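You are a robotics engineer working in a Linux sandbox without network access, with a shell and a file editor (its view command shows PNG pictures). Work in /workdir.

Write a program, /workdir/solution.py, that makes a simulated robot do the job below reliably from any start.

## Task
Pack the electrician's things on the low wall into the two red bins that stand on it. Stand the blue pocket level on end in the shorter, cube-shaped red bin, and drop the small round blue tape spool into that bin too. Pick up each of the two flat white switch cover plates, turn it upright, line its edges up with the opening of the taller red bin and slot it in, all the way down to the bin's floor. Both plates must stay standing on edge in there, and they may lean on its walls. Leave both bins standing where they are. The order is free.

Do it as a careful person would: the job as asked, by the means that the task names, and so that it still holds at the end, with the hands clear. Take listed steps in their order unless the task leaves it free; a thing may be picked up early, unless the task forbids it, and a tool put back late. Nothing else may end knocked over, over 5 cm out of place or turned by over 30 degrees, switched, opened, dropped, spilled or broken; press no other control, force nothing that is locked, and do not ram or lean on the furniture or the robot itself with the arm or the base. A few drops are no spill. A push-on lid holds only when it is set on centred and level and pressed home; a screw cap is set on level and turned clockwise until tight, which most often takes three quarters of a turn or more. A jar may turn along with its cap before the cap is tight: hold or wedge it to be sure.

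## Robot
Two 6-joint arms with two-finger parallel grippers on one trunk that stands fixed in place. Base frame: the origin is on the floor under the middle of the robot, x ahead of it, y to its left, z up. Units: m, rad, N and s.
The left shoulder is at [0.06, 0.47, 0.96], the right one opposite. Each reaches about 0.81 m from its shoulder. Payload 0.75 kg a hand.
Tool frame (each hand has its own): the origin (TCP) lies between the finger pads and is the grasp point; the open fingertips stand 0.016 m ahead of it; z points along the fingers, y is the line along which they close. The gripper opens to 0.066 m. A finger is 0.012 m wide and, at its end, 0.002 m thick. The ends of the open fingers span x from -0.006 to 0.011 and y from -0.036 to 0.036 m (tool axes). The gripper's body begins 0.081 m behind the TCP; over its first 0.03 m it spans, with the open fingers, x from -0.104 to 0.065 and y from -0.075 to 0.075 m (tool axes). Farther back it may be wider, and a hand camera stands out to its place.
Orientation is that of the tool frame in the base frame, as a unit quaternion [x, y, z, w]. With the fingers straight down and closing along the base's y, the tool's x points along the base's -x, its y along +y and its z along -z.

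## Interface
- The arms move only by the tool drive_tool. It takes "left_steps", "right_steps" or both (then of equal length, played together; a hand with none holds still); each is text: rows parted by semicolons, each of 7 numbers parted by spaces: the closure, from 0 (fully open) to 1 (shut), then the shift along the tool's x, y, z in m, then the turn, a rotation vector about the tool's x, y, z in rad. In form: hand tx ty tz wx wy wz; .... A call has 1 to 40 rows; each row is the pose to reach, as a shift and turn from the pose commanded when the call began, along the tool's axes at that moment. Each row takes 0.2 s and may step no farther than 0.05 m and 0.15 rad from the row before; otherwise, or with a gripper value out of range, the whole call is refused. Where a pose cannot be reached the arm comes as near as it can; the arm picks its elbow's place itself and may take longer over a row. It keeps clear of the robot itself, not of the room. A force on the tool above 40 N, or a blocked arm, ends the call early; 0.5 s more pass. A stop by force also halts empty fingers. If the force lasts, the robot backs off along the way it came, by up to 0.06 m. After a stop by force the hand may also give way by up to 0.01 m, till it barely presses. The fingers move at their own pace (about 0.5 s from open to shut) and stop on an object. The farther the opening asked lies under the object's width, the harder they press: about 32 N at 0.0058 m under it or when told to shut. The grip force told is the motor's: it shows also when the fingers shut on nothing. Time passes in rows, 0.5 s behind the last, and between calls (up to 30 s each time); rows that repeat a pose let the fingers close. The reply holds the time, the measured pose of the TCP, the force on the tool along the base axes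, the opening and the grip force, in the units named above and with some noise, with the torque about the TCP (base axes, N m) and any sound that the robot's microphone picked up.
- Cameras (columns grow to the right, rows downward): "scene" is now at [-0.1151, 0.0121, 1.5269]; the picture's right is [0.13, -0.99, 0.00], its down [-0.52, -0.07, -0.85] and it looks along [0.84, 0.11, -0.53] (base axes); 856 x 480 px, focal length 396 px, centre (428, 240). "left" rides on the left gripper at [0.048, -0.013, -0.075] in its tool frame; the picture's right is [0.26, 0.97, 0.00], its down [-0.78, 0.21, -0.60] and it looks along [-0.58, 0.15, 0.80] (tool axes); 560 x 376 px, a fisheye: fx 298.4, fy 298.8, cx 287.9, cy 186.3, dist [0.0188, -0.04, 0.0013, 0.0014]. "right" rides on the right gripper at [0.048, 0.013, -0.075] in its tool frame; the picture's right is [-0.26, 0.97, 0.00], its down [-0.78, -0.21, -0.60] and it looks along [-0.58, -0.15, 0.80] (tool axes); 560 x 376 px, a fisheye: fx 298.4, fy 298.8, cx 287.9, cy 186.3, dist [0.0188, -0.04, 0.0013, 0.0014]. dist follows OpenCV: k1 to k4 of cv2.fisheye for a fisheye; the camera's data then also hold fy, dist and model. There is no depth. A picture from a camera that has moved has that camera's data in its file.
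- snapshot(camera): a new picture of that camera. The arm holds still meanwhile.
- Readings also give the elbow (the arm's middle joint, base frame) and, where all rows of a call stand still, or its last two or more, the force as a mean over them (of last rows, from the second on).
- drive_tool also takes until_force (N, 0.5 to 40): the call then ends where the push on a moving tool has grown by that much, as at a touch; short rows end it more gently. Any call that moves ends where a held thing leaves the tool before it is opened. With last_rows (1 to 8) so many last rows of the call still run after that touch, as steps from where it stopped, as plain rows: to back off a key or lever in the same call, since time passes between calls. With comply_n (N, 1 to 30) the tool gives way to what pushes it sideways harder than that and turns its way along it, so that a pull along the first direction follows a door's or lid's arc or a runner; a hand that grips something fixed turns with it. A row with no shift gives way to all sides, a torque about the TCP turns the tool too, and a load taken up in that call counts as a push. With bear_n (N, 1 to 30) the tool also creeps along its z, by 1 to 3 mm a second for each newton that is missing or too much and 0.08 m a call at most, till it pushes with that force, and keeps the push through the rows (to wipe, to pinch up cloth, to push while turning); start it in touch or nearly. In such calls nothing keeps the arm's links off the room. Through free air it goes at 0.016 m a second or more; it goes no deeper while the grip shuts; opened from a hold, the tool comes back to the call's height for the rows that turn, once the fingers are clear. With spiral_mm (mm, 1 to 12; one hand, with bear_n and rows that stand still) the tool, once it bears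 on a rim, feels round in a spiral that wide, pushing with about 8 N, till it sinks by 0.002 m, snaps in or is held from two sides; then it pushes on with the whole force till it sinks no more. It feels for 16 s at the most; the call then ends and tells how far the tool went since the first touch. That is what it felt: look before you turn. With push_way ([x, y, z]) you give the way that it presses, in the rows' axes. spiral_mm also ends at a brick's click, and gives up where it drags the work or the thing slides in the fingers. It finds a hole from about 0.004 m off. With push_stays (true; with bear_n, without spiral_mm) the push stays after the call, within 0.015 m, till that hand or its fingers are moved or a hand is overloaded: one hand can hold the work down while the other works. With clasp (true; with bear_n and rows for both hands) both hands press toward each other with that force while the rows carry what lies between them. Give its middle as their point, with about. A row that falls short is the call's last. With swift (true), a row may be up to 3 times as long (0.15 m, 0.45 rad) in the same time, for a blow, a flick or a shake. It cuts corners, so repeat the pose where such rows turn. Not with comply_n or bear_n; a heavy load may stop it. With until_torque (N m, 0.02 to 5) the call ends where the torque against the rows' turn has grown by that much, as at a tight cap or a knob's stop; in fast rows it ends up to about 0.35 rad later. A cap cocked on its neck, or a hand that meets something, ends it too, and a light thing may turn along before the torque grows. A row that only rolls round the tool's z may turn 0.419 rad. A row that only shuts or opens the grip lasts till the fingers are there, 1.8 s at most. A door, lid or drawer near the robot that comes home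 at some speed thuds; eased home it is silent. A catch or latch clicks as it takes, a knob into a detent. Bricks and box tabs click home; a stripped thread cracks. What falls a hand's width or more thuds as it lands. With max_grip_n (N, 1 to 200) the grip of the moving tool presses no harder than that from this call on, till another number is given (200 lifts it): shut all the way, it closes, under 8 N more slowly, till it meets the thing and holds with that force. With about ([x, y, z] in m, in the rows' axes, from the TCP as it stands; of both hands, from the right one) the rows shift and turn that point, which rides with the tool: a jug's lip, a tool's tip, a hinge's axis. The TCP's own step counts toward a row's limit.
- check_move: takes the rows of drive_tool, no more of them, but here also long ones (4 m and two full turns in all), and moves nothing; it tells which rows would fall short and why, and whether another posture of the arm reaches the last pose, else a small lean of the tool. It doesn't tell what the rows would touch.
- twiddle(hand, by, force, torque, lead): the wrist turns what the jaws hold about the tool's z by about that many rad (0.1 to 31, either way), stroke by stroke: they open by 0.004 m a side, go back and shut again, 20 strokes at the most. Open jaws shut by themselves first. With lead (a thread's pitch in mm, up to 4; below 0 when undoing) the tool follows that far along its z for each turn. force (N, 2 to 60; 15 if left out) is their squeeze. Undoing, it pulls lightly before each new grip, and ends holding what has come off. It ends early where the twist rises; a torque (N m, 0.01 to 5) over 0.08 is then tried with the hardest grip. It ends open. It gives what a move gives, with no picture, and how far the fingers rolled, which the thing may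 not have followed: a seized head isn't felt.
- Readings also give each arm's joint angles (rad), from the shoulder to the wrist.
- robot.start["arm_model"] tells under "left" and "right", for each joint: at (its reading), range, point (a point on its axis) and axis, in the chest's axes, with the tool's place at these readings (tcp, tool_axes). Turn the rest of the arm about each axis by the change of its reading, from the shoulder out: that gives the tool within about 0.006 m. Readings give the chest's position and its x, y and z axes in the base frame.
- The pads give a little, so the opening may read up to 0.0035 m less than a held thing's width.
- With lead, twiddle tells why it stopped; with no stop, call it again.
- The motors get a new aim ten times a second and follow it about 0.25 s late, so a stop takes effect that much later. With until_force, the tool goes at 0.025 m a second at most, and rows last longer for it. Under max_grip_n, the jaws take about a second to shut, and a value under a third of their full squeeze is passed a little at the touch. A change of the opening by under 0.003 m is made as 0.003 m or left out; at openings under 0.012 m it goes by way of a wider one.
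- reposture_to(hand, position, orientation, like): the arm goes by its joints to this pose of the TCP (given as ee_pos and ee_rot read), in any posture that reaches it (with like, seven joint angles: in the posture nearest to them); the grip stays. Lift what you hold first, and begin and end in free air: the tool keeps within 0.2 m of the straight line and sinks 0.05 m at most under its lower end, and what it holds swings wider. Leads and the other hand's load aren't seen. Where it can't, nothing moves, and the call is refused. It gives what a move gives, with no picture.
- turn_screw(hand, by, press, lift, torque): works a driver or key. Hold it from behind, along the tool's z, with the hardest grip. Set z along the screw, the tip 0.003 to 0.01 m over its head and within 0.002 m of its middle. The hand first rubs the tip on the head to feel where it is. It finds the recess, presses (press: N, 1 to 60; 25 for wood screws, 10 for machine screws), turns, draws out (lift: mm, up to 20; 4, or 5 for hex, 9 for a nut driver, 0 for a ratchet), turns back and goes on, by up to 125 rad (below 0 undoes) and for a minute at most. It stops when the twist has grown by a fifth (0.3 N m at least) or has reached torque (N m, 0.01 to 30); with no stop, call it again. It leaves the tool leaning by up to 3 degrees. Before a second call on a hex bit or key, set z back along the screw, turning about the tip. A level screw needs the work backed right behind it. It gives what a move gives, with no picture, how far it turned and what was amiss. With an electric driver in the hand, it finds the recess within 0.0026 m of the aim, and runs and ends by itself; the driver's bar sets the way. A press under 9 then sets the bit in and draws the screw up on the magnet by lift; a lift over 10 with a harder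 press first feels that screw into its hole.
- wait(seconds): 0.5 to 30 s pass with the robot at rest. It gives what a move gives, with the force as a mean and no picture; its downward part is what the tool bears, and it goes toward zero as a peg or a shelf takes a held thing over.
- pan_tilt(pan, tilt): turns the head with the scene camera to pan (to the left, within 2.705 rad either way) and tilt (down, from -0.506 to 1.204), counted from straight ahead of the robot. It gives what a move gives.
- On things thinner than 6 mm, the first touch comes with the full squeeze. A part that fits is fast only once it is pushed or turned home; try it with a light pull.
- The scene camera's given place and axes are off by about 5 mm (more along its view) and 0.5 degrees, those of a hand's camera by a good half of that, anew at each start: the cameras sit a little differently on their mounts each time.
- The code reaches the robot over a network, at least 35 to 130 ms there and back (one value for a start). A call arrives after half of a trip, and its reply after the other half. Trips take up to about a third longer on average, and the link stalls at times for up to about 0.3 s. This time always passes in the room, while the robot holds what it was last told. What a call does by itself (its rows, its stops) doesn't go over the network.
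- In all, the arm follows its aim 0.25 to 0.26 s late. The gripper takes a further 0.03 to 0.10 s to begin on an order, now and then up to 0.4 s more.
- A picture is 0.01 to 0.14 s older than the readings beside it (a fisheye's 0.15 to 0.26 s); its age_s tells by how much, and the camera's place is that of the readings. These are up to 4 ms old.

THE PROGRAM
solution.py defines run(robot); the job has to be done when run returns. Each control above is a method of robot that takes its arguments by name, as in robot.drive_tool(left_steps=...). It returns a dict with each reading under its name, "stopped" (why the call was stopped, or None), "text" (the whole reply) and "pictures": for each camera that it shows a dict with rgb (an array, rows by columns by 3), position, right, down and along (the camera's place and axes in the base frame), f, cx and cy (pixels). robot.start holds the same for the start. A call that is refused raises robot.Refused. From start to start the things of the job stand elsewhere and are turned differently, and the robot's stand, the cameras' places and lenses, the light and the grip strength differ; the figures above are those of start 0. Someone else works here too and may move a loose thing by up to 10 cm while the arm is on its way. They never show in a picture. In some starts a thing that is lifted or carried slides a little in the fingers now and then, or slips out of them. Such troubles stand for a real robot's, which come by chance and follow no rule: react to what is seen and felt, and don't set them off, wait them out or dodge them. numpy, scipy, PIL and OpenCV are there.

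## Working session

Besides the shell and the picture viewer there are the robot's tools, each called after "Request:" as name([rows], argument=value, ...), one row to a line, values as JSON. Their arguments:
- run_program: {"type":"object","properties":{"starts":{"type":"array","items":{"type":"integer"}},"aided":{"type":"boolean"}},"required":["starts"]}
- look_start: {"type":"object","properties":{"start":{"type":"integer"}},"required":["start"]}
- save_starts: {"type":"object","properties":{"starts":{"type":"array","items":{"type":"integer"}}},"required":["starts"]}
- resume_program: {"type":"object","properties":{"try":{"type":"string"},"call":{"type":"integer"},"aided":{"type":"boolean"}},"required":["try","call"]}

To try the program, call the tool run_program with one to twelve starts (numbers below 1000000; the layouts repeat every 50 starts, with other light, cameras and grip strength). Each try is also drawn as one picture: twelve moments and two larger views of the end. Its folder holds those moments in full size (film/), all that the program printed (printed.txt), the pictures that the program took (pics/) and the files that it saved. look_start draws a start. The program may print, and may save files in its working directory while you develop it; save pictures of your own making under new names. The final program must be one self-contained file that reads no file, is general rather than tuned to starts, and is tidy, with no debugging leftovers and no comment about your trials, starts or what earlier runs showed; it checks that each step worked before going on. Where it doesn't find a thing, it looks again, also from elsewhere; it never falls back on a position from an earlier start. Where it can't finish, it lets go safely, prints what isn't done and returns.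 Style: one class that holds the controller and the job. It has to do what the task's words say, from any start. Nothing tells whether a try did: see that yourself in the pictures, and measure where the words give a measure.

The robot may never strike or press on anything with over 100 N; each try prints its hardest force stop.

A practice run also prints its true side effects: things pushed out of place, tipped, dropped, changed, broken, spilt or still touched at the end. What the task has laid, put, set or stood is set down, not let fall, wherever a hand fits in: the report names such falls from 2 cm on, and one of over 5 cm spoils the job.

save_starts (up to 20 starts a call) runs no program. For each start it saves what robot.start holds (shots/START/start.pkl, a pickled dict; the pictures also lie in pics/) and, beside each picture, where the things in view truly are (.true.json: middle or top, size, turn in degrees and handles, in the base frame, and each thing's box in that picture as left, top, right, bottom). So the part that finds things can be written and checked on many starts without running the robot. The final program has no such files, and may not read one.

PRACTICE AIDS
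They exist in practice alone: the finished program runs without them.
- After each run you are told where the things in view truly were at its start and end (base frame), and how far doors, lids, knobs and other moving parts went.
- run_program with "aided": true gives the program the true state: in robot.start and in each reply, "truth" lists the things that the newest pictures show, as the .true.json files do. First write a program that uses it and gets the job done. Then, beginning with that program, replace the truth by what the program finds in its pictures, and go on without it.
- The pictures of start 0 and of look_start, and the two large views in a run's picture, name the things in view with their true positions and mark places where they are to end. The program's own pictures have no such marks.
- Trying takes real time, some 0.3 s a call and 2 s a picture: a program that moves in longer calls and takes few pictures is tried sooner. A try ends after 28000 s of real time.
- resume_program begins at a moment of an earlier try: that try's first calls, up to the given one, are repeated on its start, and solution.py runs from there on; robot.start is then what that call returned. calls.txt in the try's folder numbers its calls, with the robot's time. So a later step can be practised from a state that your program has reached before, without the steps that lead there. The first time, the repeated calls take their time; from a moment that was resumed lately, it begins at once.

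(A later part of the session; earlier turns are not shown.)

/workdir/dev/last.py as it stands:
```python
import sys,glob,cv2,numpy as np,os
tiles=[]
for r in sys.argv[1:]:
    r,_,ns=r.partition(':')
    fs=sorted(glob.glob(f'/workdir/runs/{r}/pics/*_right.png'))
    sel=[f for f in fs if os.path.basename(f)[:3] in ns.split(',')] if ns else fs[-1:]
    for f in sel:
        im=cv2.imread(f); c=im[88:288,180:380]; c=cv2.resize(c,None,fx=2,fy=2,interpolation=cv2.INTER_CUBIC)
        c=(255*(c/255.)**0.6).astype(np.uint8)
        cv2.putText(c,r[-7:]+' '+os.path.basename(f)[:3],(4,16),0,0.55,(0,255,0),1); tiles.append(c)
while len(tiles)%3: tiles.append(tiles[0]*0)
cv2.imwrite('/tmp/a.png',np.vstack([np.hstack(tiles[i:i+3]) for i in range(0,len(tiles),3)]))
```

```bash
cd /workdir; sed -n 421,830p solution.py
```

```text
class Packer:
    """The controller and the job."""

    MOUNT = {"scene": slice(0, 6), "left": slice(6, 12), "right": slice(12, 18)}
    JOINTS = {"left": slice(18, 24), "right": slice(24, 30)}
    NAMES = ("wall", "tall bin", "cube bin", "level", "spool", "first plate", "second plate")

    def __init__(self, robot):
        self.robot = robot
        self.reading = robot.start
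        self.arms = {hand: self.read_arm(hand) for hand in HANDS}
        self.angles = {hand: self.read_joints(hand) for hand in HANDS}
        self.things = {name: Record(name=name, model=MODELS.get("plate" if "plate" in name else name),
                                    slot=slice(30 + 6 * k, 36 + 6 * k), pose=None, holder=None,
                                    packed=False, done=False, least=0.45, searches=0, missed=None, touched=False,
                                    was_at=None, lay_at=None, hold=None, stand=None, inside=None)
                       for k, name in enumerate(self.NAMES)}
        self.wall, self.tall, self.cube, self.level, self.spool, *self.plates = self.things.values()
        spread = [0.005] * 3 + [0.6 * DEG] * 3 + ([0.002, 0.002, 0.004] + [0.35 * DEG] * 3) * 2
        spread += [*JOINT_ERRORS] * 2 + [0] * 6 * len(self.things)
        self.state = np.zeros(len(spread))
        self.covariance = np.diag(np.square(spread))
        self.gains, self.holds = {}, self.plate_holds()
        self.span, self.clutter = (0.0, 0.0), []
        self.upset = False

    # ------------------------------------------------------------ the arms' geometry

    def read_arm(self, hand):
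        model = self.robot.start["arm_model"][hand]
        shoulder, elbow, wrist = (np.array(model["point"][k]) for k in (1, 3, 5))
        upper, fore = elbow - shoulder, wrist - elbow
        limits, q = np.delete(np.array(model["range"]), 2, 0), np.delete(self.reading[f"{hand}_joint angles"], 2)
        return Record(shoulder=shoulder + np.round(self.reading["chest position"], 3),
                      upper=np.linalg.norm(upper), fore=np.linalg.norm(fore),
                      palm=np.linalg.norm(model["tcp"] - wrist),
                      crook=model["at"][3] - math.acos(unit(upper) @ unit(fore)),
                      sense=model["axis"][0][2], low=limits[:, 0] + 0.02, high=limits[:, 1] - 0.02,
                      aim=None, goal=q, ways=np.zeros(6), trim=np.zeros(6),
                      gap=FULL_GAP, calibrated_at=q, way_out=[], calibrated=False, side=1)

    def read_joints(self, hand):
        """The joint readings, refined by the finer reading of the tool's position."""
        q = np.delete(self.reading[f"{hand}_joint angles"], 2)
        here = self.links(hand, q)[2][:3, 3]
        slope = np.array([self.links(hand, q + 1e-5 * way)[2][:3, 3] - here for way in np.eye(6)]).T * 1e5
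        return q + np.linalg.pinv(slope, rcond=0.1) @ (self.reading[f"{hand}_ee_pos"] - here)

    def links(self, hand, q):
        """Poses of the upper arm, the forearm and the tool."""
        arm = self.arms[hand]
        upper = frame(arm.shoulder, Z * arm.sense * q[0]) @ spin(Y, q[1] + arm.crook)
        fore = upper @ frame(Z * arm.upper, Y * (q[2] - arm.crook))
        wrist = fore @ frame(Z * arm.fore, Z * arm.sense * q[3]) @ spin(Y, q[4])
        return upper, fore, wrist @ frame(Z * arm.palm, Z * arm.sense * q[5])

    def tool_at(self, hand, q, state=None):
        """Where the tool truly is when the joints read q."""
        return self.links(hand, q + (self.state if state is None else state)[self.JOINTS[hand]])[2]

    def tool(self, hand):
        return self.tool_at(hand, self.angles[hand])

    def postures(self, hand, pose):
        """The joint readings that put the tool at a pose."""
        arm = self.arms[hand]
        wrist = pose[:3, 3] - pose[:3, 2] * arm.palm - arm.shoulder
        cosine = (wrist @ wrist - arm.upper ** 2 - arm.fore ** 2) / (2 * arm.upper * arm.fore)
        if not -0.99 < cosine < math.cos(0.12):
            return []
        bend, heading = math.acos(cosine), heading_of(wrist)
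        lean = (math.atan2(math.hypot(wrist[0], wrist[1]), wrist[2])
                - math.atan2(arm.fore * math.sin(bend), arm.upper + arm.fore * cosine))
        rest = (spin(Z, heading) @ spin(Y, lean + bend))[:3, :3].T @ pose[:3, :3]
        found = []
        for flip in (1, -1):
            q = np.array([arm.sense * heading, lean - arm.crook, bend + arm.crook,
                          arm.sense * math.atan2(flip * rest[1, 2], flip * rest[0, 2]),
                          flip * math.acos(max(-1.0, min(1.0, rest[2, 2]))),
                          arm.sense * math.atan2(flip * rest[2, 1], -flip * rest[2, 0])])
            q -= self.state[self.JOINTS[hand]]
            if np.all(q > arm.low) and np.all(q < arm.high):
                found.append(q)
        return found

    def posture(self, hand, pose, near):
        return min(self.postures(hand, pose), key=lambda q: np.abs(q - near).sum(), default=None)

    def trace(self, hand, poses, start):
        """Joint readings along a path from a posture, or None if the arm can't follow it."""
        path = [start]
        for pose in poses:
            q = self.posture(hand, pose, path[-1])
            if q is None or np.abs(q - path[-1]).max() > 0.7:
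                return None
            path.append(q)
        return path[1:]

    def entry(self, hand, poses):
        """The easiest posture from which the arm can follow a path, with its cost, or None."""
        arm, path = self.arms[hand], subdivided(poses, 0.025, 0.2)
        traces = [self.trace(hand, path, q) for q in self.postures(hand, poses[0])]
        entries = [Record(q=trace[0], cost=max(self.strain(hand, q) for q in trace)) for trace in traces
                   if trace and all(q[2] > arm.crook + 0.3 and self.leeway(hand, q) > 0.05 for q in trace)]
        return min(entries, key=lambda entry: entry.cost, default=None)

    def leeway(self, hand, q):
        """How far the joints are from the ends of their ranges."""
        return min(np.min(q - self.arms[hand].low), np.min(self.arms[hand].high - q))

    def strain(self, hand, q):
        """A cost for postures that are twisted, stretched or near the wrist's dead point."""
        return (0.0004 * abs(q[3]) + 0.0001 * abs(q[5]) + 0.01 * max(0, 0.3 - abs(q[4]))
                + 0.01 * max(0, 0.5 - q[2] + self.arms[hand].crook) + 0.01 * max(0, 0.29 - self.leeway(hand, q)))

    # ------------------------------------------------------------ what stands in the way

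    def place(self, thing):
        return self.tool(thing.holder) @ thing.pose if thing.holder else thing.pose

    def held(self, hand):
        return next((thing for thing in self.things.values() if thing.holder == hand), None)

    def obstacles(self, *but, wall=True):
        bodies = [placed(thing.model.body, thing.pose) for thing in self.things.values()
                  if thing.pose is not None and not thing.holder and thing is not self.wall
                  and not any(thing is other for other in but)]
        if wall:
            bodies.append(placed(WALL, self.wall.pose))
        return joined(bodies + self.clutter)

    def fence_off(self):
        """Keeps the hands away from whatever stands on the wall beyond the job's things."""
        for thing in self.things.values():
            if thing.model and thing.pose is not None and not thing.holder:
                along = placed(thing.model.body, thing.pose).points[:, 1]
                self.span = min(self.span[0], along.min()), max(self.span[1], along.max())
        near = self.wall.pose[0, 3]
        self.clutter = [solid(box((near - 0.01, end + side * start, WALL_TOP),
                                  (near + WALL_WIDTH + 0.01, end + side * 0.5, WALL_TOP + height)), 0.015)
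                        for side, end in zip((-1, 1), self.span) for start, height in ((0.006, 0.075), (0.13, 0.35))]

    # ------------------------------------------------------------ moving

    def lag(self, hand, q, ways):
        """How far the joints come to rest beyond their aim, by weight and by friction."""
        upper, fore, tool = self.links(hand, q)
        out = unit(np.cross(upper[:3, 1], Z))
        wrist = tool[:3, 3] - tool[:3, 2] * self.arms[hand].palm
        elbow_out, wrist_out, tool_out = ((point - upper[:3, 3]) @ out for point in (fore[:3, 3], wrist, tool[:3, 3]))
        at_shoulder = 0.010 * elbow_out + 0.022 * wrist_out + 0.018 * tool_out + 0.005
        at_elbow = 0.008 * (wrist_out + tool_out - 2 * elbow_out)
        sag = np.array([0, at_shoulder, at_elbow, 0, 0.02 * (tool_out - wrist_out), 0])
        return sag - ways * np.array([0.002, 0.68 * at_shoulder, 0.005, 0.003, 0.004, 0.005])

    def aim_for(self, hand, q):
        """The joint aims that bring the arm from its last goal to q."""
        arm = self.arms[hand]
        arm.ways = np.where(np.abs(q - arm.goal) > 0.001, np.sign(q - arm.goal), arm.ways)
        arm.goal = q
        return q + arm.trim - self.lag(hand, q, arm.ways)

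    def order(self, control, **arguments):
        reply = getattr(self.robot, control)(**arguments)
        if "left_ee_pos" in reply:
            self.reading = reply
            self.angles = {hand: self.read_joints(hand) for hand in HANDS}
        return reply

    def drive(self, hand, aims, **options):
        """Sends tool poses as rows, with the opening last asked for."""
        arm = self.arms[hand]
        aims = subdivided([arm.aim] + aims, 0.045, 0.14)[1:]
        for k in range(0, len(aims), 40):
            steps = [inverse(arm.aim) @ aim for aim in aims[k:k + 40]]
            rows = [[1 - arm.gap / FULL_GAP, *step[:3, 3], *turn_of(step)] for step in steps]
            text = "; ".join(" ".join(f"{value:.5f}" for value in row) for row in rows)
            reply = self.order("drive_tool", **{f"{hand}_steps": text}, **options)
            arm.aim = arm.aim @ steps[-1]
            if reply["stopped"]:
                self.lose_aim(hand)
                raise Setback(f"the {hand} arm was stopped: {reply['stopped']}")

    def lose_aim(self, hand):
        """After a stop the arm aims at about where it is."""
        arm = self.arms[hand]
        arm.goal, arm.ways, arm.trim = self.angles[hand], np.zeros(6), np.zeros(6)
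        arm.aim = self.links(hand, arm.goal - self.lag(hand, arm.goal, arm.ways))[2]

    def glide(self, hand, postures):
        """Drives through postures that lie close together.

        In a nearly straight arm the joints' friction can read as a force that stops
        the call. The rest of the way is then gone by the joints.
        """
        arm = self.arms[hand]
        aims = [self.links(hand, self.aim_for(hand, q))[2] for q in postures]
        try:
            self.drive(hand, aims + aims[-1:])
        except Setback as setback:
            if "force" not in str(setback) or arm.goal[2] > arm.crook + 0.55:
                raise
            reached = np.argmin(np.abs(np.array(postures) - arm.goal).sum(1))
            for q in postures[reached + 1:] or postures[-1:]:
                self.swing(hand, q)

    def follow(self, hand, poses, speed=0.08):
        """Moves the tool along straight lines through the poses."""
        arm = self.arms[hand]
        path = subdivided([self.tool_at(hand, arm.goal)] + poses, speed * 0.2, speed * 1.2)
        postures = self.trace(hand, [between(*path[:2], 0.3), *path[1:]], arm.goal)
        if postures is None:
            raise Setback(f"a path is out of the {hand} arm's reach")
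        self.glide(hand, postures)

    def settle(self, hand, tolerance=0.002):
        """Corrects the aim till the readings are at the goal."""
        arm = self.arms[hand]
        for _ in range(3):
            q = self.angles[hand]
            distance, angle = apart(self.tool_at(hand, q), self.tool_at(hand, arm.goal))
            if distance < tolerance and angle < 8 * tolerance:
                return
            short = np.where(np.abs(arm.goal - q) > 0.002, arm.goal - q, 0)
            onward = short * arm.ways >= 0
            arm.trim = np.clip(arm.trim + np.where(onward, 0.8, 0.4) * short, -0.02, 0.02)
            arm.ways = np.where(onward | (np.abs(short) < 0.004), arm.ways, -arm.ways)
            self.glide(hand, [arm.goal])

    def set_gap(self, hand, gap, **options):
        arm = self.arms[hand]
        arm.gap = gap
        self.drive(hand, [arm.aim] * 3, **options)

    def swing(self, hand, q, stride=0.9):
        """Moves by the joints, in stretches short enough to stay on the planned path.

        A shoulder that turns back has its friction taken up first, or the tool would dip as it sets off.
        """
        arm = self.arms[hand]
        start = arm.goal
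        count = max(1, math.ceil(np.max(np.abs(q - start) * [1, 1, 1, 0.7, 1, 0.4]) / stride))
        arm.trim = np.zeros(6)
        turns_back = arm.ways[1] > 0 and q[1] < start[1] - 0.03
        if turns_back:
            arm.ways[1] = -1
        for k in range(0 if turns_back else 1, count + 1):
            reached, stop = arm.goal, start + (q - start) * k / count
            aim = self.aim_for(hand, stop)
            pose = self.links(hand, aim)[2]
            try:
                reply = self.order("reposture_to", hand=hand, position=pose[:3, 3].tolist(),
                                   orientation=Rotation.from_matrix(pose[:3, :3]).as_quat().tolist(),
                                   like=np.insert(aim, 2, 0).tolist())
            except self.robot.Refused as refusal:
                arm.goal = reached
                if stride < 0.15:
                    raise Setback(f"the {hand} arm refused a move: {refusal}") from None
                self.swing(hand, stop, stride / 2.5)
                continue
            arm.aim = pose
            if reply["stopped"]:
                self.lose_aim(hand)
                raise Setback(f"the {hand} arm was stopped: {reply['stopped']}")

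    def hops(self, hand, start, goal, point):
        """Ways from start to goal that keep a point of the tool, as seen from above, on the line between."""
        arm = self.arms[hand]

        def spot(q):
            return carried(self.tool_at(hand, q), point)

        def bent(q, target):
            for _ in range(5):
                slope = np.array([spot(q + 1e-4 * way) - spot(q) for way in np.eye(6)[:3]]).T * 1e4
                q = q + np.r_[np.clip(np.linalg.pinv(slope, rcond=0.05) @ (target - spot(q)), -0.3, 0.3), 0, 0, 0]
                q = np.clip(q, np.maximum(arm.low, [-9, -9, arm.crook + 0.3, -9, -9, -9]), arm.high)
            return q

        a, b, found = spot(start), spot(goal), []
        shares = np.linspace(0, 1, max(5, math.ceil(np.abs(goal - start).max() / 0.6) + 2))[1:-1]
        rises = ((0, 2), (0, 1), (0, 0.5), (0.03, 0.5), (0.06, 0.5), (0.1, 0.5))
        for (up, power), (sets_off, arrives) in itertools.product(rises, ((0, 1), (0.3, 1), (0.2, 0.75))):
            targets = [a + (b - a) * [s, ramp(s, sets_off, arrives), s ** power] + Z * up * math.sin(math.pi * s) ** 0.5
                       for s in shares]
            found.append((0.05 * up + 0.002 * (2 - power),
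                          [bent(start + (goal - start) * s, target) for s, target in zip(shares, targets)]))
        return found

    def route(self, hand, start, goal):
        """Postures from start to goal between which the hand and its load stay clear."""
        obstacles, load = self.obstacles(), self.held(hand)
        model = hand_model(hand, round(max(self.arms[hand].gap, self.reading[f"{hand}_finger_gap"]) * 1000))
        if load:
            model = joined([model, placed(load.model.body, load.pose)])

        def room_at(q):
            return clearance(placed(model, self.tool_at(hand, q)), obstacles, 0.04)

        def detours(q):
            shifts = ((0, 0.05), (0, 0.1), (0, 0.16), (0.06, 0.03), (0.06, 0.1), (0.13, 0.06), (0.2, 0.15))
            moved = [(back, up, self.posture(hand, frame((-back, 0, up)) @ self.tool_at(hand, q), q))
                     for back, up in shifts]
            return [(0.02 * up + 0.04 * back, via) for back, up, via in moved if via is not None]

        @lru_cache(maxsize=None)
        def stretch(a, b):
            a, b = np.array(a), np.array(b)
            count = math.ceil(np.abs(b - a) @ [0.6, 0.6, 0.5, 0.2, 0.3, 0.12] / 0.04) + 2
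            return min(room_at(q) for q in np.linspace(a, b, count))

        def rate(vias, _):
            stops = [tuple(q) for q in (start, *vias, goal)]
            return Record(stops=[*vias, goal], clearance=min(map(stretch, stops, stops[1:])))

        first, middle, last = detours(start), detours((start + goal) / 2), detours(goal)
        candidates = [(0, [])] + [(cost, [via]) for cost, via in first + middle + last]
        candidates += [(a + b, [one, two]) for (a, one), (b, two) in itertools.product(first, last)]
        if load and np.abs(goal - start).max() > 0.25:
            candidates = [(cost + 0.012, vias) for cost, vias in candidates]
            candidates += self.hops(hand, start, goal, load.pose[:3, 3])
        enough = min(0.035, room_at(start), room_at(goal))
        best = best_of(candidates, rate, enough, min(0.012, enough - 0.004))
        if not best:
            raise Setback(f"no clear way for the {hand} arm")
        return best.stops

    def travel(self, hand, q):
        for stop in self.route(hand, self.arms[hand].goal, q):
            self.swing(hand, stop)

    def parking(self, hand):
        y = self.arms[hand].shoulder[1]
        return self.postures(hand, frame((0.27, y + math.copysign(0.08, y), 1.16)) @ pointing(0, 0))[0]

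    # ------------------------------------------------------------ the filter

    def put(self, thing, pose, spread, holder=None):
        """Starts a thing's estimate afresh, in the base frame or in that of the hand that holds it."""
        thing.pose, thing.holder = pose, holder
        self.covariance[thing.slot] = self.covariance[:, thing.slot] = 0
        self.blur(thing.slot, spread)

    def blur(self, slot, spread):
        self.covariance[slot, slot] += np.diag(np.square(spread))

    def doubt(self, thing, shift, turn):
        """Allows that a thing on the wall has slid and turned."""
        self.blur(thing.slot, [shift, shift, 0, 0, 0, turn])

    def distrust(self, hand):
        """Has an arm calibrated anew, from other viewpoints."""
        slot, arm = self.JOINTS[hand], self.arms[hand]
        self.covariance[slot] = self.covariance[:, slot] = 0
        self.blur(slot, JOINT_ERRORS)
        self.blur(self.MOUNT["scene"], [0.002] * 3 + [0.2 * DEG] * 3)
        for thing in self.loose():
            self.doubt(thing, 0.003, 2 * DEG)
        arm.calibrated, arm.side = False, -arm.side

    @staticmethod
    def corrected(thing, state):
        """A thing's pose with its part of a state; held things turn about the grip."""
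        error = state[thing.slot]
        pivot = np.zeros(3) if thing.holder else thing.pose[:3, 3]
        return frame(pivot + error[:3], error[3:]) @ frame(-pivot) @ thing.pose

    def poses_in(self, view, state):
        """The camera's pose and the things' poses that a state stands for."""
        tools = {hand: self.tool_at(hand, view.joints[hand], state) for hand in HANDS}
        mount = state[self.MOUNT[view.camera]]
        camera = tools.get(view.camera, np.eye(4)) @ view.mount @ frame(mount[:3], mount[3:])
        return [camera] + [tools.get(thing.holder, np.eye(4)) @ self.corrected(thing, state)
                           for thing in self.things.values() if thing.pose is not None]

    def take(self, camera):
        """A new picture, in colours set by the wall's wood, with the robot's own parts masked."""
        self.order("wait", seconds=0.5)
        picture = self.order("snapshot", camera=camera)["pictures"][camera]
        told = frame(picture["position"])
        told[:3, :3] = Rotation.from_matrix(np.array([picture[k] for k in ("right", "down", "along")]).T).as_matrix()
        joints = self.angles
        lens = Record(focal=np.array([picture["f"], picture.get("fy", picture["f"])]),
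                      centre=np.array([picture["cx"], picture["cy"]]) - 0.5, dist=picture.get("dist"))
        mount = told if camera == "scene" else inverse(self.links(camera, joints[camera])[2]) @ told
        view = Record(camera=camera, lens=lens, mount=mount, joints=joints, image=picture["rgb"].astype(np.float32))
        pose = self.poses_in(view, self.state)[0]
        height, width = view.image.shape[:2]
        grid = np.dstack(np.meshgrid(np.arange(1.5, width, 4), np.arange(1.5, height, 4)))
        rays = rays_of(lens, pose, grid.reshape(-1, 2))
        covered = np.zeros(len(rays), bool)
        for hand in HANDS:
            upper, fore, tool = self.links(hand, joints[hand] + self.state[self.JOINTS[hand]])
            parts = [placed(fingers_model(round(self.reading[f"{hand}_finger_gap"] * 1000)), tool)]
            if hand != camera:
                parts += [placed(palm_model(hand), tool), placed(LINK, fore), placed(LINK, upper)]
            covered |= np.isfinite(first_hit(joined(parts), pose[:3, 3], rays, 0.003 if hand == camera else 0.005))
        if lens.dist is not None:
            covered |= rays @ pose[:3, 2] < math.cos(1.0)
        view.free = cv2.resize(1 - covered.reshape(grid.shape[:2]).astype(np.float32), (width, height))
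        if self.wall.pose is not None:
            self.balance(view, pose)
        return view

    def balance(self, view, camera):
        """Sets a picture's colours by the wall's top where it is bare: the warmest there that isn't red."""
        eye = camera[:3, 3]
        along = eye[1] * (view.camera != "scene") + np.linspace(-0.35, 0.35, 100)
        spots = carried(self.wall.pose, np.array([[x, y, 0] for x in (0.035, 0.06, 0.085) for y in along]))
        pixels = project(view.lens, camera, spots)[None]
```

Request:
run_program(starts=[303,311,318,327,334,337,340,344,348,349])

```text
start 303: the program ran to its end; ended at 370 s after 303 calls; force stops 0; side effects: none; picture: runs/048_start303/film.png
truly, at the start (base frame, m): pocket level middle [0.576, 0.231, 0.883], turned 65.0 degrees; thread tape spool middle [0.541, 0.019, 0.878], turned 45.0 degrees; switch cover plate middle [0.591, -0.273, 0.875], turned -80.0 degrees; tall parts bin top [0.556, -0.091, 0.876], turned 22.0 degrees; switch cover plate middle [0.56, -0.416, 0.875], turned -144.0 degrees; tall parts bin middle [0.556, -0.091, 0.939], turned 22.0 degrees; shed door key middle [0.531, 0.619, 0.873], turned to -0.0 degrees (shut -22.0, open 22.0); side door key middle [0.57, 0.639, 0.873], turned to 0.0 degrees (shut -22.0, open 22.0); key bunch middle [0.57, 0.557, 0.879], turned -90.0 degrees
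truly, at the end (base frame, m): pocket level middle [0.597, 0.394, 0.961], turned 163.0 degrees; parts bin top [0.569, 0.413, 0.876], turned 9.0 degrees; thread tape spool middle [0.553, 0.422, 0.882], turned 51.0 degrees; switch cover plate middle [0.555, -0.084, 0.933], turned -98.0 degrees; tall parts bin top [0.558, -0.09, 0.876], turned 22.0 degrees; switch cover plate middle [0.559, -0.094, 0.933], turned -65.0 degrees; bottle cap middle [0.575, -0.691, 1.162], turned -90.0 degrees; steel water bottle middle [0.575, -0.691, 0.997], turned -90.0 degrees; sealed wire nut pack middle [0.564, -0.576, 0.906], turned -100.0 degrees; shed door key middle [0.531, 0.619, 0.873], turned to -0.0 degrees (shut -22.0, open 22.0); key bunch middle [0.57, 0.557, 0.879], turned -90.0 degrees; parts bin middle [0.569, 0.413, 0.919], turned 9.0 degrees; side door key middle [0.57, 0.639, 0.873], turned to 0.0 degrees (shut -22.0, open 22.0)
truly, parts that move: shed door key turns from -22 (shut) to 22 (open) degrees: -0 at the start, -0 to -0 on the way, -0 at the end; side door key turns from -22 (shut) to 22 (open) degrees: 0 at the start, 0 to 0 on the way, 0 at the end; front door key turns from -22 (shut) to 22 (open) degrees: 0 at the start, 0 to 0 on the way, 0 at the end

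start 311: the program ran to its end; ended at 414 s after 356 calls; force stops 0; side effects: none; picture: runs/048_start311/film.png
truly, at the start (base frame, m): pocket level middle [0.575, 0.204, 0.883], turned 60.0 degrees; thread tape spool middle [0.577, 0.033, 0.878], turned 3.0 degrees; switch cover plate middle [0.55, -0.33, 0.875], turned -90.0 degrees; switch cover plate middle [0.56, -0.447, 0.875], turned -90.0 degrees; tall parts bin middle [0.58, -0.07, 0.939], turned -102.0 degrees; shed door key middle [0.531, 0.619, 0.873], turned to -0.0 degrees (shut -22.0, open 22.0); side door key middle [0.57, 0.639, 0.873], turned to 0.0 degrees (shut -22.0, open 22.0); key bunch middle [0.57, 0.557, 0.879], turned -90.0 degrees
truly, at the end (base frame, m): pocket level middle [0.586, 0.453, 0.961], turned -130.0 degrees; parts bin top [0.558, 0.434, 0.876], turned -17.0 degrees; thread tape spool middle [0.538, 0.423, 0.882], turned 76.0 degrees; bottle cap middle [0.575, -0.691, 1.162], turned -90.0 degrees; steel water bottle middle [0.575, -0.691, 0.997], turned -90.0 degrees; sealed wire nut pack middle [0.564, -0.576, 0.906], turned -100.0 degrees; shed door key middle [0.531, 0.619, 0.873], turned to -0.0 degrees (shut -22.0, open 22.0); parts bin middle [0.558, 0.434, 0.919], turned -17.0 degrees; key bunch middle [0.57, 0.557, 0.879], turned -90.0 degrees; side door key middle [0.57, 0.639, 0.873], turned to 0.0 degrees (shut -22.0, open 22.0)
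truly, parts that move: shed door key turns from -22 (shut) to 22 (open) degrees: -0 at the start, -0 to -0 on the way, -0 at the end; side door key turns from -22 (shut) to 22 (open) degrees: 0 at the start, 0 to 0 on the way, 0 at the end; front door key turns from -22 (shut) to 22 (open) degrees: 0 at the start, 0 to 0 on the way, 0 at the end

start 318: the program ran to its end; ended at 350 s after 289 calls; force stops 0; side effects: none; picture: runs/048_start318/film.png
truly, at the start (base frame, m): pocket level middle [0.545, 0.228, 0.883], turned -75.0 degrees; thread tape spool middle [0.54, 0.078, 0.878], turned -79.0 degrees; switch cover plate middle [0.569, -0.315, 0.875], turned -172.0 degrees; switch cover plate middle [0.56, -0.447, 0.875], turned -90.0 degrees; tall parts bin middle [0.559, -0.105, 0.939], turned 168.0 degrees; parts bin middle [0.554, 0.403, 0.919], turned 99.0 degrees
truly, at the end (base frame, m): pocket level middle [0.582, 0.385, 0.961], turned -45.0 degrees; parts bin top [0.555, 0.403, 0.876], turned 99.0 degrees; thread tape spool middle [0.539, 0.41, 0.882], turned -92.0 degrees; switch cover plate middle [0.561, -0.108, 0.933], turned -131.0 degrees; tall parts bin top [0.564, -0.106, 0.876], turned 167.0 degrees; switch cover plate middle [0.569, -0.096, 0.933], turned 76.0 degrees; bottle cap middle [0.575, -0.69, 1.162], turned -90.0 degrees; steel water bottle middle [0.575, -0.69, 0.997], turned -90.0 degrees; sealed wire nut pack middle [0.564, -0.576, 0.906], turned -100.0 degrees; shed door key middle [0.531, 0.619, 0.873], turned to -0.0 degrees (shut -22.0, open 22.0); parts bin middle [0.555, 0.403, 0.919], turned 99.0 degrees; key bunch middle [0.57, 0.557, 0.879], turned -90.0 degrees; side door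 key middle [0.57, 0.639, 0.873], turned to 0.0 degrees (shut -22.0, open 22.0)
truly, parts that move: shed door key turns from -22 (shut) to 22 (open) degrees: -0 at the start, -0 to -0 on the way, -0 at the end; side door key turns from -22 (shut) to 22 (open) degrees: 0 at the start, 0 to 0 on the way, 0 at the end; front door key turns from -22 (shut) to 22 (open) degrees: 0 at the start, 0 to 0 on the way, 0 at the end

start 327: the program ran to its end; ended at 397 s after 319 calls; force stops 0; side effects: none; picture: runs/048_start327/film.png
truly, at the start (base frame, m): pocket level middle [0.535, 0.306, 0.883], turned -83.0 degrees; thread tape spool middle [0.599, 0.137, 0.878], turned -150.0 degrees; switch cover plate middle [0.55, -0.23, 0.875], turned -90.0 degrees; switch cover plate middle [0.56, -0.347, 0.875], turned -90.0 degrees; bottle cap middle [0.575, -0.59, 1.162], turned -90.0 degrees; steel water bottle middle [0.575, -0.59, 0.997], turned -90.0 degrees; sealed wire nut pack middle [0.564, -0.476, 0.906], turned -100.0 degrees; tall parts bin middle [0.579, -0.007, 0.939], turned -128.0 degrees
truly, at the end (base frame, m): pocket level middle [0.581, 0.536, 0.961], turned -126.0 degrees; parts bin top [0.559, 0.513, 0.876], turned -95.0 degrees; thread tape spool middle [0.548, 0.505, 0.882], turned -84.0 degrees; switch cover plate middle [0.577, -0.006, 0.933], turned -71.0 degrees; tall parts bin top [0.579, -0.008, 0.876], turned -128.0 degrees; switch cover plate middle [0.591, -0.011, 0.933], turned 149.0 degrees; bottle cap middle [0.575, -0.59, 1.162], turned -90.0 degrees; steel water bottle middle [0.575, -0.59, 0.997], turned -90.0 degrees; parts bin middle [0.559, 0.513, 0.919], turned -95.0 degrees; sealed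 wire nut pack middle [0.564, -0.476, 0.906], turned -100.0 degrees; shed door key middle [0.531, 0.719, 0.873], turned to -0.0 degrees (shut -22.0, open 22.0); key bunch middle [0.57, 0.657, 0.879], turned -90.0 degrees; brad box middle [0.575, -0.782, 0.939], turned -62.0 degrees; pin nail box middle [0.585, -0.7, 0.881], turned 10.0 degrees
truly, parts that move: shed door key turns from -22 (shut) to 22 (open) degrees: -0 at the start, -0 to -0 on the way, -0 at the end; front door key turns from -22 (shut) to 22 (open) degrees: 0 at the start, 0 to 0 on the way, 0 at the end; side door key turns from -22 (shut) to 22 (open) degrees: 0 at the start, 0 to 0 on the way, 0 at the end

start 334: the program ran to its end; ended at 371 s after 322 calls; force stops 0; side effects: none; picture: runs/048_start334/film.png
truly, at the start (base frame, m): pocket level middle [0.564, 0.254, 0.883], turned 52.0 degrees; thread tape spool middle [0.542, 0.084, 0.878], turned 28.0 degrees; switch cover plate middle [0.565, -0.236, 0.875], turned 138.0 degrees; switch cover plate middle [0.56, -0.397, 0.875], turned -90.0 degrees; tall parts bin middle [0.573, -0.093, 0.939], turned -110.0 degrees
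truly, at the end (base frame, m): pocket level middle [0.592, 0.417, 0.961], turned -167.0 degrees; parts bin top [0.558, 0.432, 0.876], turned 18.0 degrees; thread tape spool middle [0.541, 0.437, 0.882], turned 48.0 degrees; switch cover plate middle [0.575, -0.085, 0.933], turned -59.0 degrees; tall parts bin top [0.574, -0.091, 0.876], turned -109.0 degrees; switch cover plate middle [0.588, -0.094, 0.933], turned -12.0 degrees; bottle cap middle [0.575, -0.641, 1.162], turned -90.0 degrees; steel water bottle middle [0.575, -0.641, 0.997], turned -90.0 degrees; sealed wire nut pack middle [0.564, -0.526, 0.906], turned -100.0 degrees; parts bin middle [0.558, 0.432, 0.919], turned 18.0 degrees; shed door key middle [0.531, 0.669, 0.873], turned to -0.0 degrees (shut -22.0, open 22.0); key bunch middle [0.57, 0.607, 0.879], turned -90.0 degrees; side door key middle [0.57, 0.689, 0.873], turned to 0.0 degrees (shut -22.0, open 22.0)
truly, parts that move: shed door key turns from -22 (shut) to 22 (open) degrees: -0 at the start, -0 to -0 on the way, -0 at the end; side door key turns from -22 (shut) to 22 (open) degrees: 0 at the start, 0 to 0 on the way, 0 at the end; front door key turns from -22 (shut) to 22 (open) degrees: 0 at the start, 0 to 0 on the way, 0 at the end

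start 337: the program ran to its end; ended at 393 s after 320 calls; force stops 0; side effects: none; picture: runs/048_start337/film.png
truly, at the start (base frame, m): pocket level middle [0.569, 0.186, 0.883], turned 74.0 degrees; thread tape spool middle [0.595, -0.03, 0.878], turned -50.0 degrees; switch cover plate middle [0.565, -0.363, 0.875], turned 29.0 degrees; switch cover plate middle [0.56, -0.497, 0.875], turned -90.0 degrees; tall parts bin middle [0.562, -0.132, 0.939], turned -9.0 degrees
truly, at the end (base frame, m): pocket level middle [0.608, 0.369, 0.961], turned -17.0 degrees; parts bin top [0.576, 0.383, 0.876], turned 106.0 degrees; thread tape spool middle [0.561, 0.39, 0.882], turned -12.0 degrees; switch cover plate middle [0.563, -0.135, 0.933], turned -83.0 degrees; tall parts bin top [0.564, -0.133, 0.876], turned -8.0 degrees; switch cover plate middle [0.563, -0.146, 0.933], turned -96.0 degrees; bottle cap middle [0.575, -0.741, 1.162], turned -90.0 degrees; shed door key middle [0.531, 0.569, 0.873], turned to -0.0 degrees (shut -22.0, open 22.0); steel water bottle middle [0.575, -0.741, 0.997], turned -90.0 degrees; sealed wire nut pack middle [0.564, -0.626, 0.906], turned -100.0 degrees; key bunch middle [0.57, 0.507, 0.879], turned -90.0 degrees; side door key middle [0.57, 0.589, 0.873], turned to 0.0 degrees (shut -22.0, open 22.0); parts bin middle [0.576, 0.383, 0.919], turned 106.0 degrees
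truly, parts that move: shed door key turns from -22 (shut) to 22 (open) degrees: -0 at the start, -0 to -0 on the way, -0 at the end; front door key turns from -22 (shut) to 22 (open) degrees: 0 at the start, 0 to 0 on the way, 0 at the end; side door key turns from -22 (shut) to 22 (open) degrees: 0 at the start, 0 to 0 on the way, 0 at the end
Setback: the level isn't where it was

start 340: the program ran to its end; ended at 338 s after 286 calls; force stops 0; side effects: none; picture: runs/048_start340/film.png
truly, at the start (base frame, m): pocket level middle [0.578, 0.257, 0.883], turned 69.0 degrees; thread tape spool middle [0.544, 0.09, 0.878], turned 106.0 degrees; switch cover plate middle [0.577, -0.282, 0.875], turned -171.0 degrees; switch cover plate middle [0.56, -0.397, 0.875], turned -90.0 degrees; bottle cap middle [0.575, -0.64, 1.162], turned -90.0 degrees; steel water bottle middle [0.575, -0.64, 0.997], turned -90.0 degrees; sealed wire nut pack middle [0.564, -0.526, 0.906], turned -100.0 degrees; tall parts bin middle [0.582, -0.005, 0.939], turned -175.0 degrees
truly, at the end (base frame, m): pocket level middle [0.609, 0.489, 0.961], turned -108.0 degrees; parts bin top [0.579, 0.474, 0.876], turned 70.0 degrees; thread tape spool middle [0.565, 0.465, 0.882], turned 178.0 degrees; switch cover plate middle [0.587, -0.005, 0.933], turned -70.0 degrees; switch cover plate middle [0.579, -0.021, 0.933], turned -97.0 degrees; bottle cap middle [0.575, -0.64, 1.162], turned -90.0 degrees; steel water bottle middle [0.575, -0.64, 0.997], turned -90.0 degrees; sealed wire nut pack middle [0.564, -0.526, 0.906], turned -100.0 degrees; parts bin middle [0.579, 0.474, 0.919], turned 70.0 degrees; shed door key middle [0.531, 0.669, 0.873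], turned to -0.0 degrees (shut -22.0, open 22.0); key bunch middle [0.57, 0.607, 0.879], turned -90.0 degrees; side door key middle [0.57, 0.689, 0.873], turned to 0.0 degrees (shut -22.0, open 22.0)
truly, parts that move: shed door key turns from -22 (shut) to 22 (open) degrees: -0 at the start, -0 to -0 on the way, -0 at the end; side door key turns from -22 (shut) to 22 (open) degrees: 0 at the start, 0 to 0 on the way, 0 at the end; front door key turns from -22 (shut) to 22 (open) degrees: 0 at the start, 0 to 0 on the way, 0 at the end
Setback: the spool isn't where it was

start 344: the program ran to its end; ended at 356 s after 297 calls; force stops 0; side effects: none; picture: runs/048_start344/film.png
truly, at the start (base frame, m): pocket level middle [0.56, 0.247, 0.883], turned -82.0 degrees; thread tape spool middle [0.586, 0.009, 0.878], turned 64.0 degrees; switch cover plate middle [0.561, -0.321, 0.875], turned 179.0 degrees; switch cover plate middle [0.56, -0.447, 0.875], turned -90.0 degrees; tall parts bin middle [0.554, -0.162, 0.939], turned -11.0 degrees; shed door key middle [0.531, 0.619, 0.873], turned to -0.0 degrees (shut -22.0, open 22.0); side door key middle [0.57, 0.639, 0.873], turned to 0.0 degrees (shut -22.0, open 22.0); key bunch middle [0.57, 0.557, 0.879], turned -90.0 degrees
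truly, at the end (base frame, m): pocket level middle [0.597, 0.396, 0.961], turned -39.0 degrees; parts bin top [0.57, 0.42, 0.876], turned -90.0 degrees; thread tape spool middle [0.571, 0.436, 0.882], turned 21.0 degrees; switch cover plate middle [0.555, -0.164, 0.933], turned 152.0 degrees; tall parts bin top [0.554, -0.162, 0.876], turned -11.0 degrees; switch cover plate middle [0.557, -0.146, 0.933], turned -110.0 degrees; bottle cap middle [0.575, -0.691, 1.162], turned -90.0 degrees; steel water bottle middle [0.575, -0.691, 0.997], turned -90.0 degrees; sealed wire nut pack middle [0.564, -0.576, 0.906], turned -100.0 degrees; shed door key middle [0.531, 0.619, 0.873], turned to -0.0 degrees (shut -22.0, open 22.0); parts bin middle [0.57, 0.42, 0.919], turned -90.0 degrees; key bunch middle [0.57, 0.557, 0.879], turned -90.0 degrees; side door key middle [0.57, 0.639, 0.873], turned to 0.0 degrees (shut -22.0, open 22.0)
truly, parts that move: shed door key turns from -22 (shut) to 22 (open) degrees: -0 at the start, -0 to -0 on the way, -0 at the end; side door key turns from -22 (shut) to 22 (open) degrees: 0 at the start, 0 to 0 on the way, 0 at the end; front door key turns from -22 (shut) to 22 (open) degrees: 0 at the start, 0 to 0 on the way, 0 at the end

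start 348: the program ran to its end; ended at 346 s after 286 calls; force stops 0; side effects: none; picture: runs/048_start348/film.png
truly, at the start (base frame, m): pocket level middle [0.591, 0.341, 0.883], turned -67.0 degrees; thread tape spool middle [0.595, 0.134, 0.878], turned 134.0 degrees; switch cover plate middle [0.577, -0.222, 0.875], turned -11.0 degrees; switch cover plate middle [0.56, -0.347, 0.875], turned -90.0 degrees; bottle cap middle [0.575, -0.59, 1.162], turned -90.0 degrees; steel water bottle middle [0.575, -0.59, 0.997], turned -90.0 degrees; sealed wire nut pack middle [0.564, -0.476, 0.906], turned -100.0 degrees; tall parts bin middle [0.56, 0.02, 0.939], turned 162.0 degrees
truly, at the end (base frame, m): pocket level middle [0.591, 0.546, 0.961], turned -130.0 degrees; parts bin top [0.57, 0.52, 0.876], turned -90.0 degrees; thread tape spool middle [0.561, 0.506, 0.882], turned -129.0 degrees; switch cover plate middle [0.559, 0.021, 0.933], turned -89.0 degrees; switch cover plate middle [0.574, 0.016, 0.933], turned -23.0 degrees; bottle cap middle [0.575, -0.59, 1.162], turned -90.0 degrees; steel water bottle middle [0.575, -0.59, 0.997], turned -90.0 degrees; parts bin middle [0.57, 0.52, 0.919], turned -90.0 degrees; sealed wire nut pack middle [0.564, -0.476, 0.906], turned -100.0 degrees; key bunch middle [0.57, 0.657, 0.879], turned -90.0 degrees; shed door key middle [0.531, 0.719, 0.873], turned to -0.0 degrees (shut -22.0, open 22.0); brad box middle [0.575, -0.782, 0.939], turned -62.0 degrees; pin nail box middle [0.585, -0.7, 0.881], turned 10.0 degrees
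truly, parts that move: shed door key turns from -22 (shut) to 22 (open) degrees: -0 at the start, -0 to -0 on the way, -0 at the end; front door key turns from -22 (shut) to 22 (open) degrees: 0 at the start, 0 to 0 on the way, 0 at the end; side door key turns from -22 (shut) to 22 (open) degrees: 0 at the start, 0 to 0 on the way, 0 at the end

start 349: the program ran to its end; ended at 381 s after 308 calls; force stops 0; side effects: none; picture: runs/048_start349/film.png
truly, at the start (base frame, m): pocket level middle [0.583, 0.272, 0.883], turned 89.0 degrees; thread tape spool middle [0.566, -0.068, 0.878], turned 136.0 degrees; switch cover plate middle [0.55, -0.33, 0.875], turned -90.0 degrees; switch cover plate middle [0.56, -0.447, 0.875], turned -90.0 degrees; tall parts bin middle [0.582, -0.185, 0.939], turned 79.0 degrees; shed door key middle [0.531, 0.619, 0.873], turned to -0.0 degrees (shut -22.0, open 22.0); side door key middle [0.57, 0.639, 0.873], turned to 0.0 degrees (shut -22.0, open 22.0); key bunch middle [0.57, 0.557, 0.879], turned -90.0 degrees; parts bin middle [0.562, 0.433, 0.919], turned -92.0 degrees
truly, at the end (base frame, m): pocket level middle [0.587, 0.408, 0.961], turned 131.0 degrees; parts bin top [0.562, 0.433, 0.876], turned -92.0 degrees; thread tape spool middle [0.548, 0.447, 0.882], turned 149.0 degrees; switch cover plate middle [0.58, -0.189, 0.933], turned 170.0 degrees; tall parts bin top [0.581, -0.187, 0.876], turned 79.0 degrees; bottle cap middle [0.575, -0.691, 1.162], turned -90.0 degrees; steel water bottle middle [0.575, -0.691, 0.997], turned -90.0 degrees; sealed wire nut pack middle [0.564, -0.576, 0.906], turned -100.0 degrees; shed door key middle [0.531, 0.619, 0.873], turned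 to -0.0 degrees (shut -22.0, open 22.0); parts bin middle [0.562, 0.433, 0.919], turned -92.0 degrees; key bunch middle [0.57, 0.557, 0.879], turned -90.0 degrees; side door key middle [0.57, 0.639, 0.873], turned to 0.0 degrees (shut -22.0, open 22.0)
truly, parts that move: shed door key turns from -22 (shut) to 22 (open) degrees: -0 at the start, -0 to -0 on the way, -0 at the end; side door key turns from -22 (shut) to 22 (open) degrees: 0 at the start, 0 to 0 on the way, 0 at the end; front door key turns from -22 (shut) to 22 (open) degrees: 0 at the start, 0 to 0 on the way, 0 at the end
```

```bash
cd /workdir/dev; cp ../solution.py bak/final_v3.py; for f in p1_base p2_ctrl p3_job p4_exec p5_run; do cp $f.py bak/${f}_c12.py; done; python3 last.py 048_start303 048_start311 048_start318 048_start327 048_start334 048_start337 048_start340 048_start344 048_start348 048_start349; for d in ../runs/048_*; do echo $d; cat $d/printed.txt; done; ls ../runs/048_start311 ../runs/048_start311/film
```

```text
../runs/048_start303
../runs/048_start311
../runs/048_start318
../runs/048_start327
../runs/048_start334
../runs/048_start337
Setback: the level isn't where it was
../runs/048_start340
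Setback: the spool isn't where it was
../runs/048_start344
../runs/048_start348
../runs/048_start349
../runs/048_start311:
calls.txt
film
film.png
pics
printed.txt
solution.py

../runs/048_start311/film:
00_0s.png
01_32s.png
02_50s.png
03_85s.png
04_107s.png
05_154s.png
06_196s.png
07_241s.png
08_275s.png
09_360s.png
10_371s.png
11_414s.png
```

View /tmp/a.png

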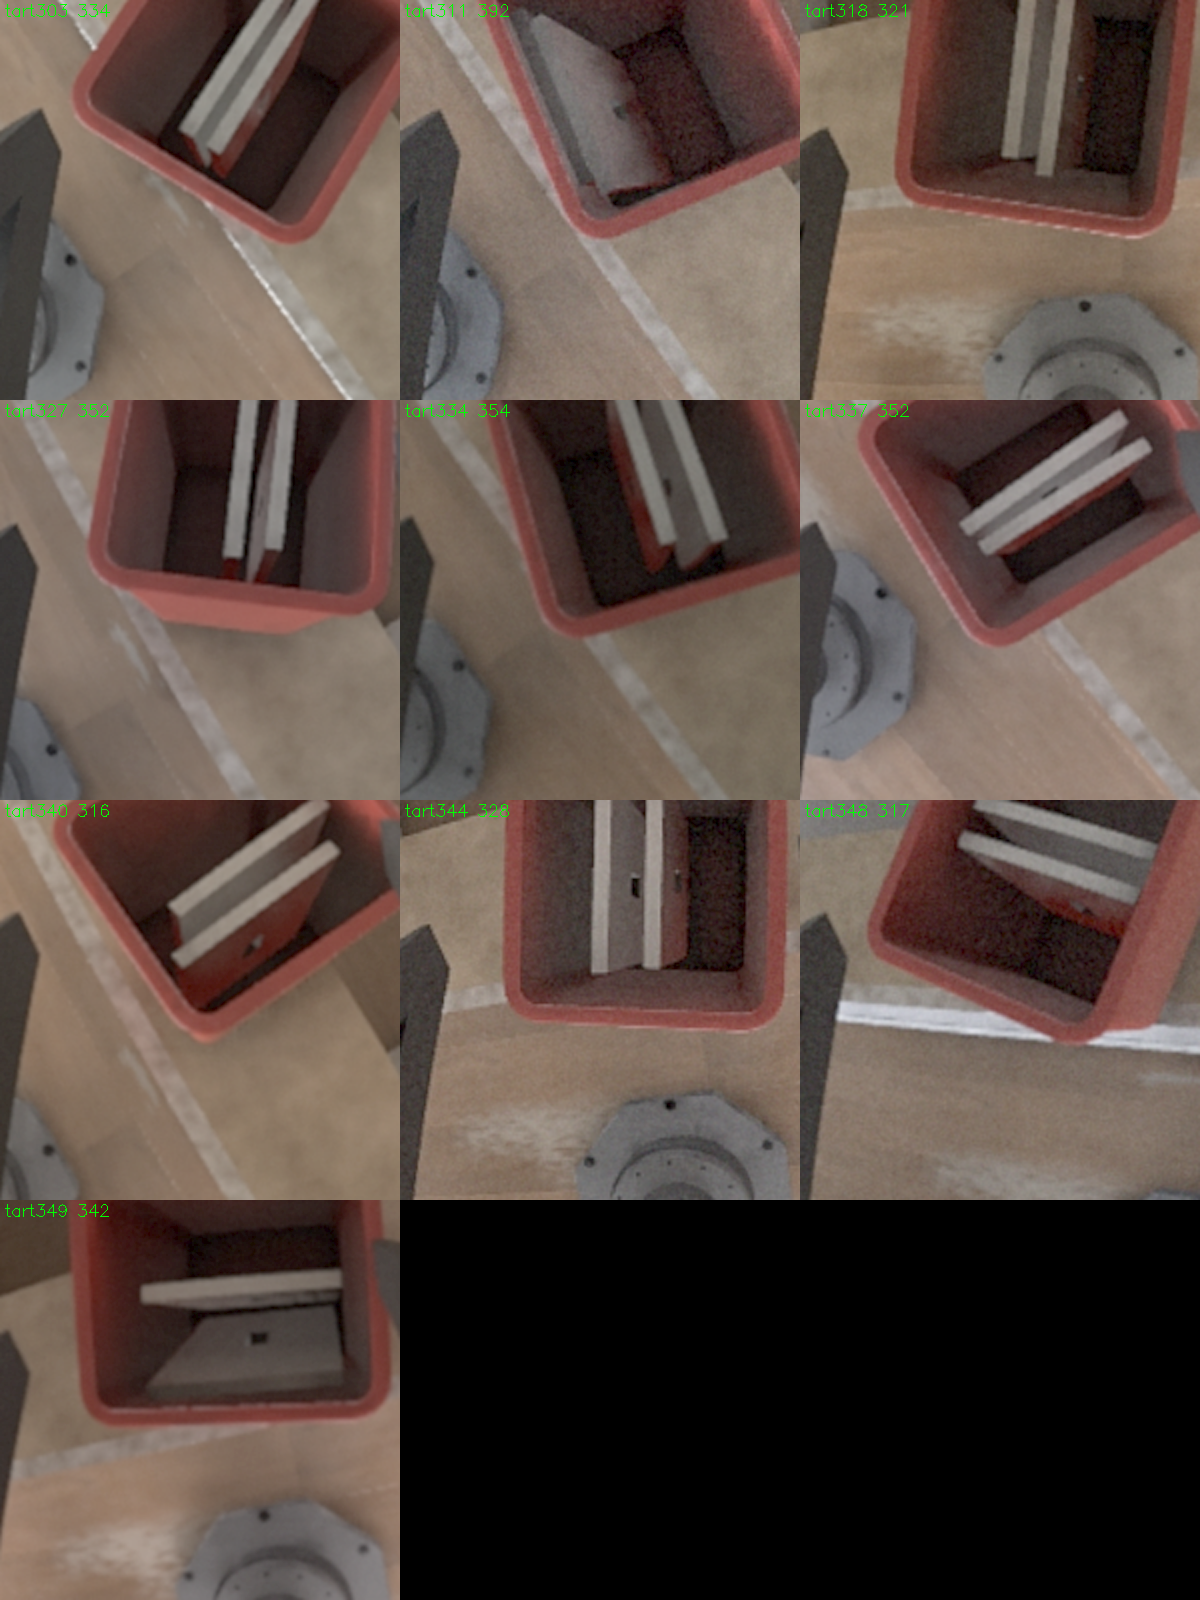

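View /workdir/runs/048_start311/film.png

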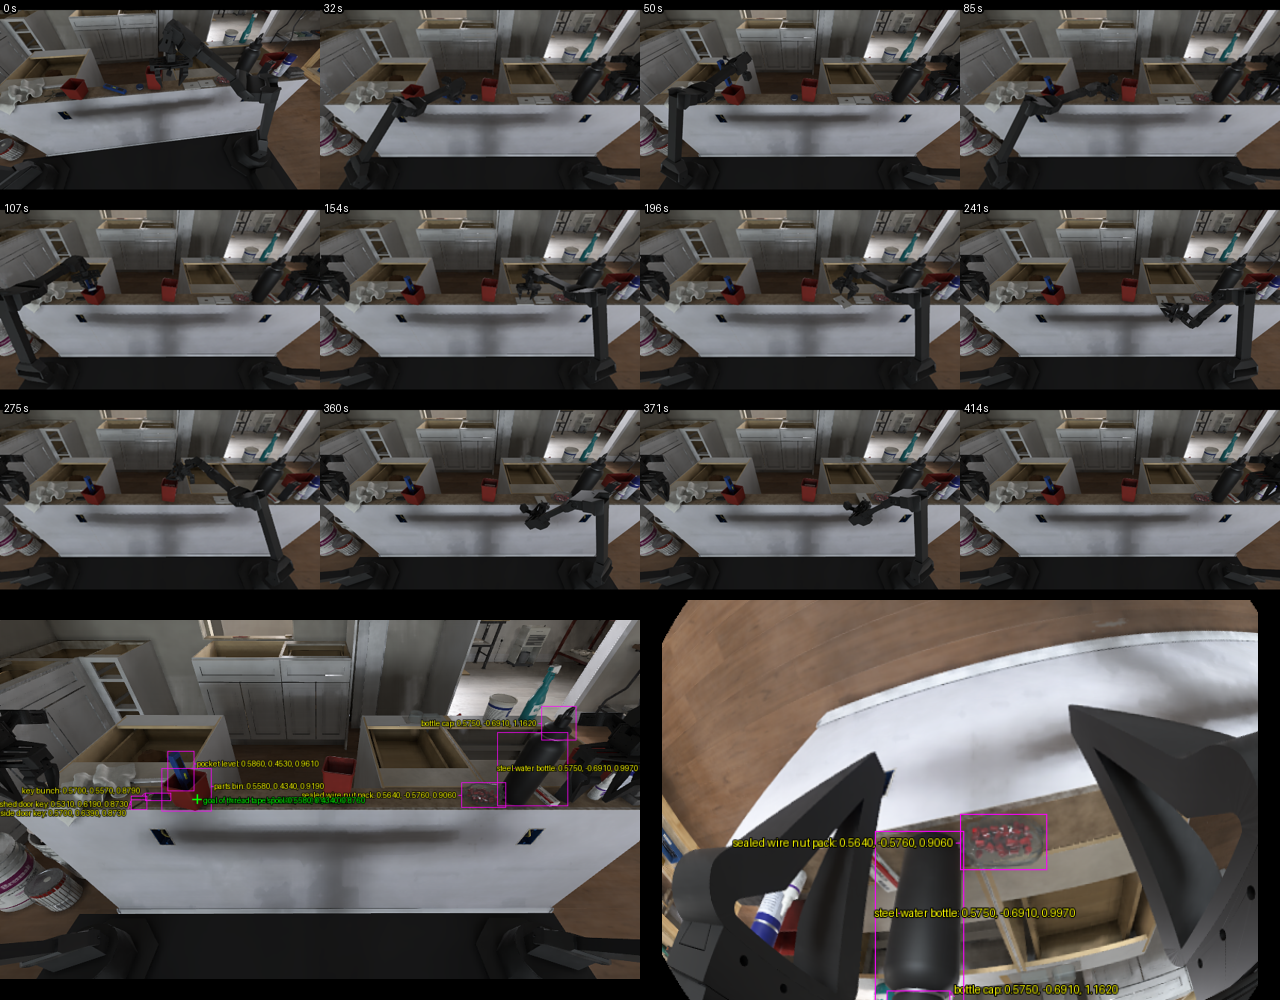

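```bash
cd /workdir/dev; ls ../runs/048_start311/pics/*_right.png | tail -22 | xargs -n1 basename | tr '\n' ' '; python3 - <<'E'
import cv2,glob,numpy as np,os
fs=sorted(glob.glob('/workdir/runs/048_start311/pics/*_right.png'))
tiles=[]
for f in fs[-24:]:
    im=cv2.imread(f); im=(255*(im/255.)**0.6).astype(np.uint8); im=cv2.resize(im,(320,215)); cv2.putText(im,os.path.basename(f)[:3],(4,16),0,0.55,(0,255,0),1); tiles.append(im)
while len(tiles)%4: tiles.append(tiles[0]*0)
cv2.imwrite('/tmp/b.png',np.vstack([np.hstack(tiles[i:i+4]) for i in range(0,len(tiles),4)]))
im=cv2.imread(fs[-1]); c=im[30:230,200:420]; c=cv2.resize(c,None,fx=4.5,fy=4.5,interpolation=cv2.INTER_CUBIC); c=(255*(c/255.)**0.5).astype(np.uint8); cv2.imwrite('/tmp/a.png',c)
E
```

```text
284_right.png 287_right.png 290_right.png 294_right.png 299_right.png 302_right.png 305_right.png 309_right.png 314_right.png 317_right.png 320_right.png 324_right.png 330_right.png 333_right.png 336_right.png 340_right.png 346_right.png 366_right.png 372_right.png 378_right.png 382_right.png 392_right.png 
```

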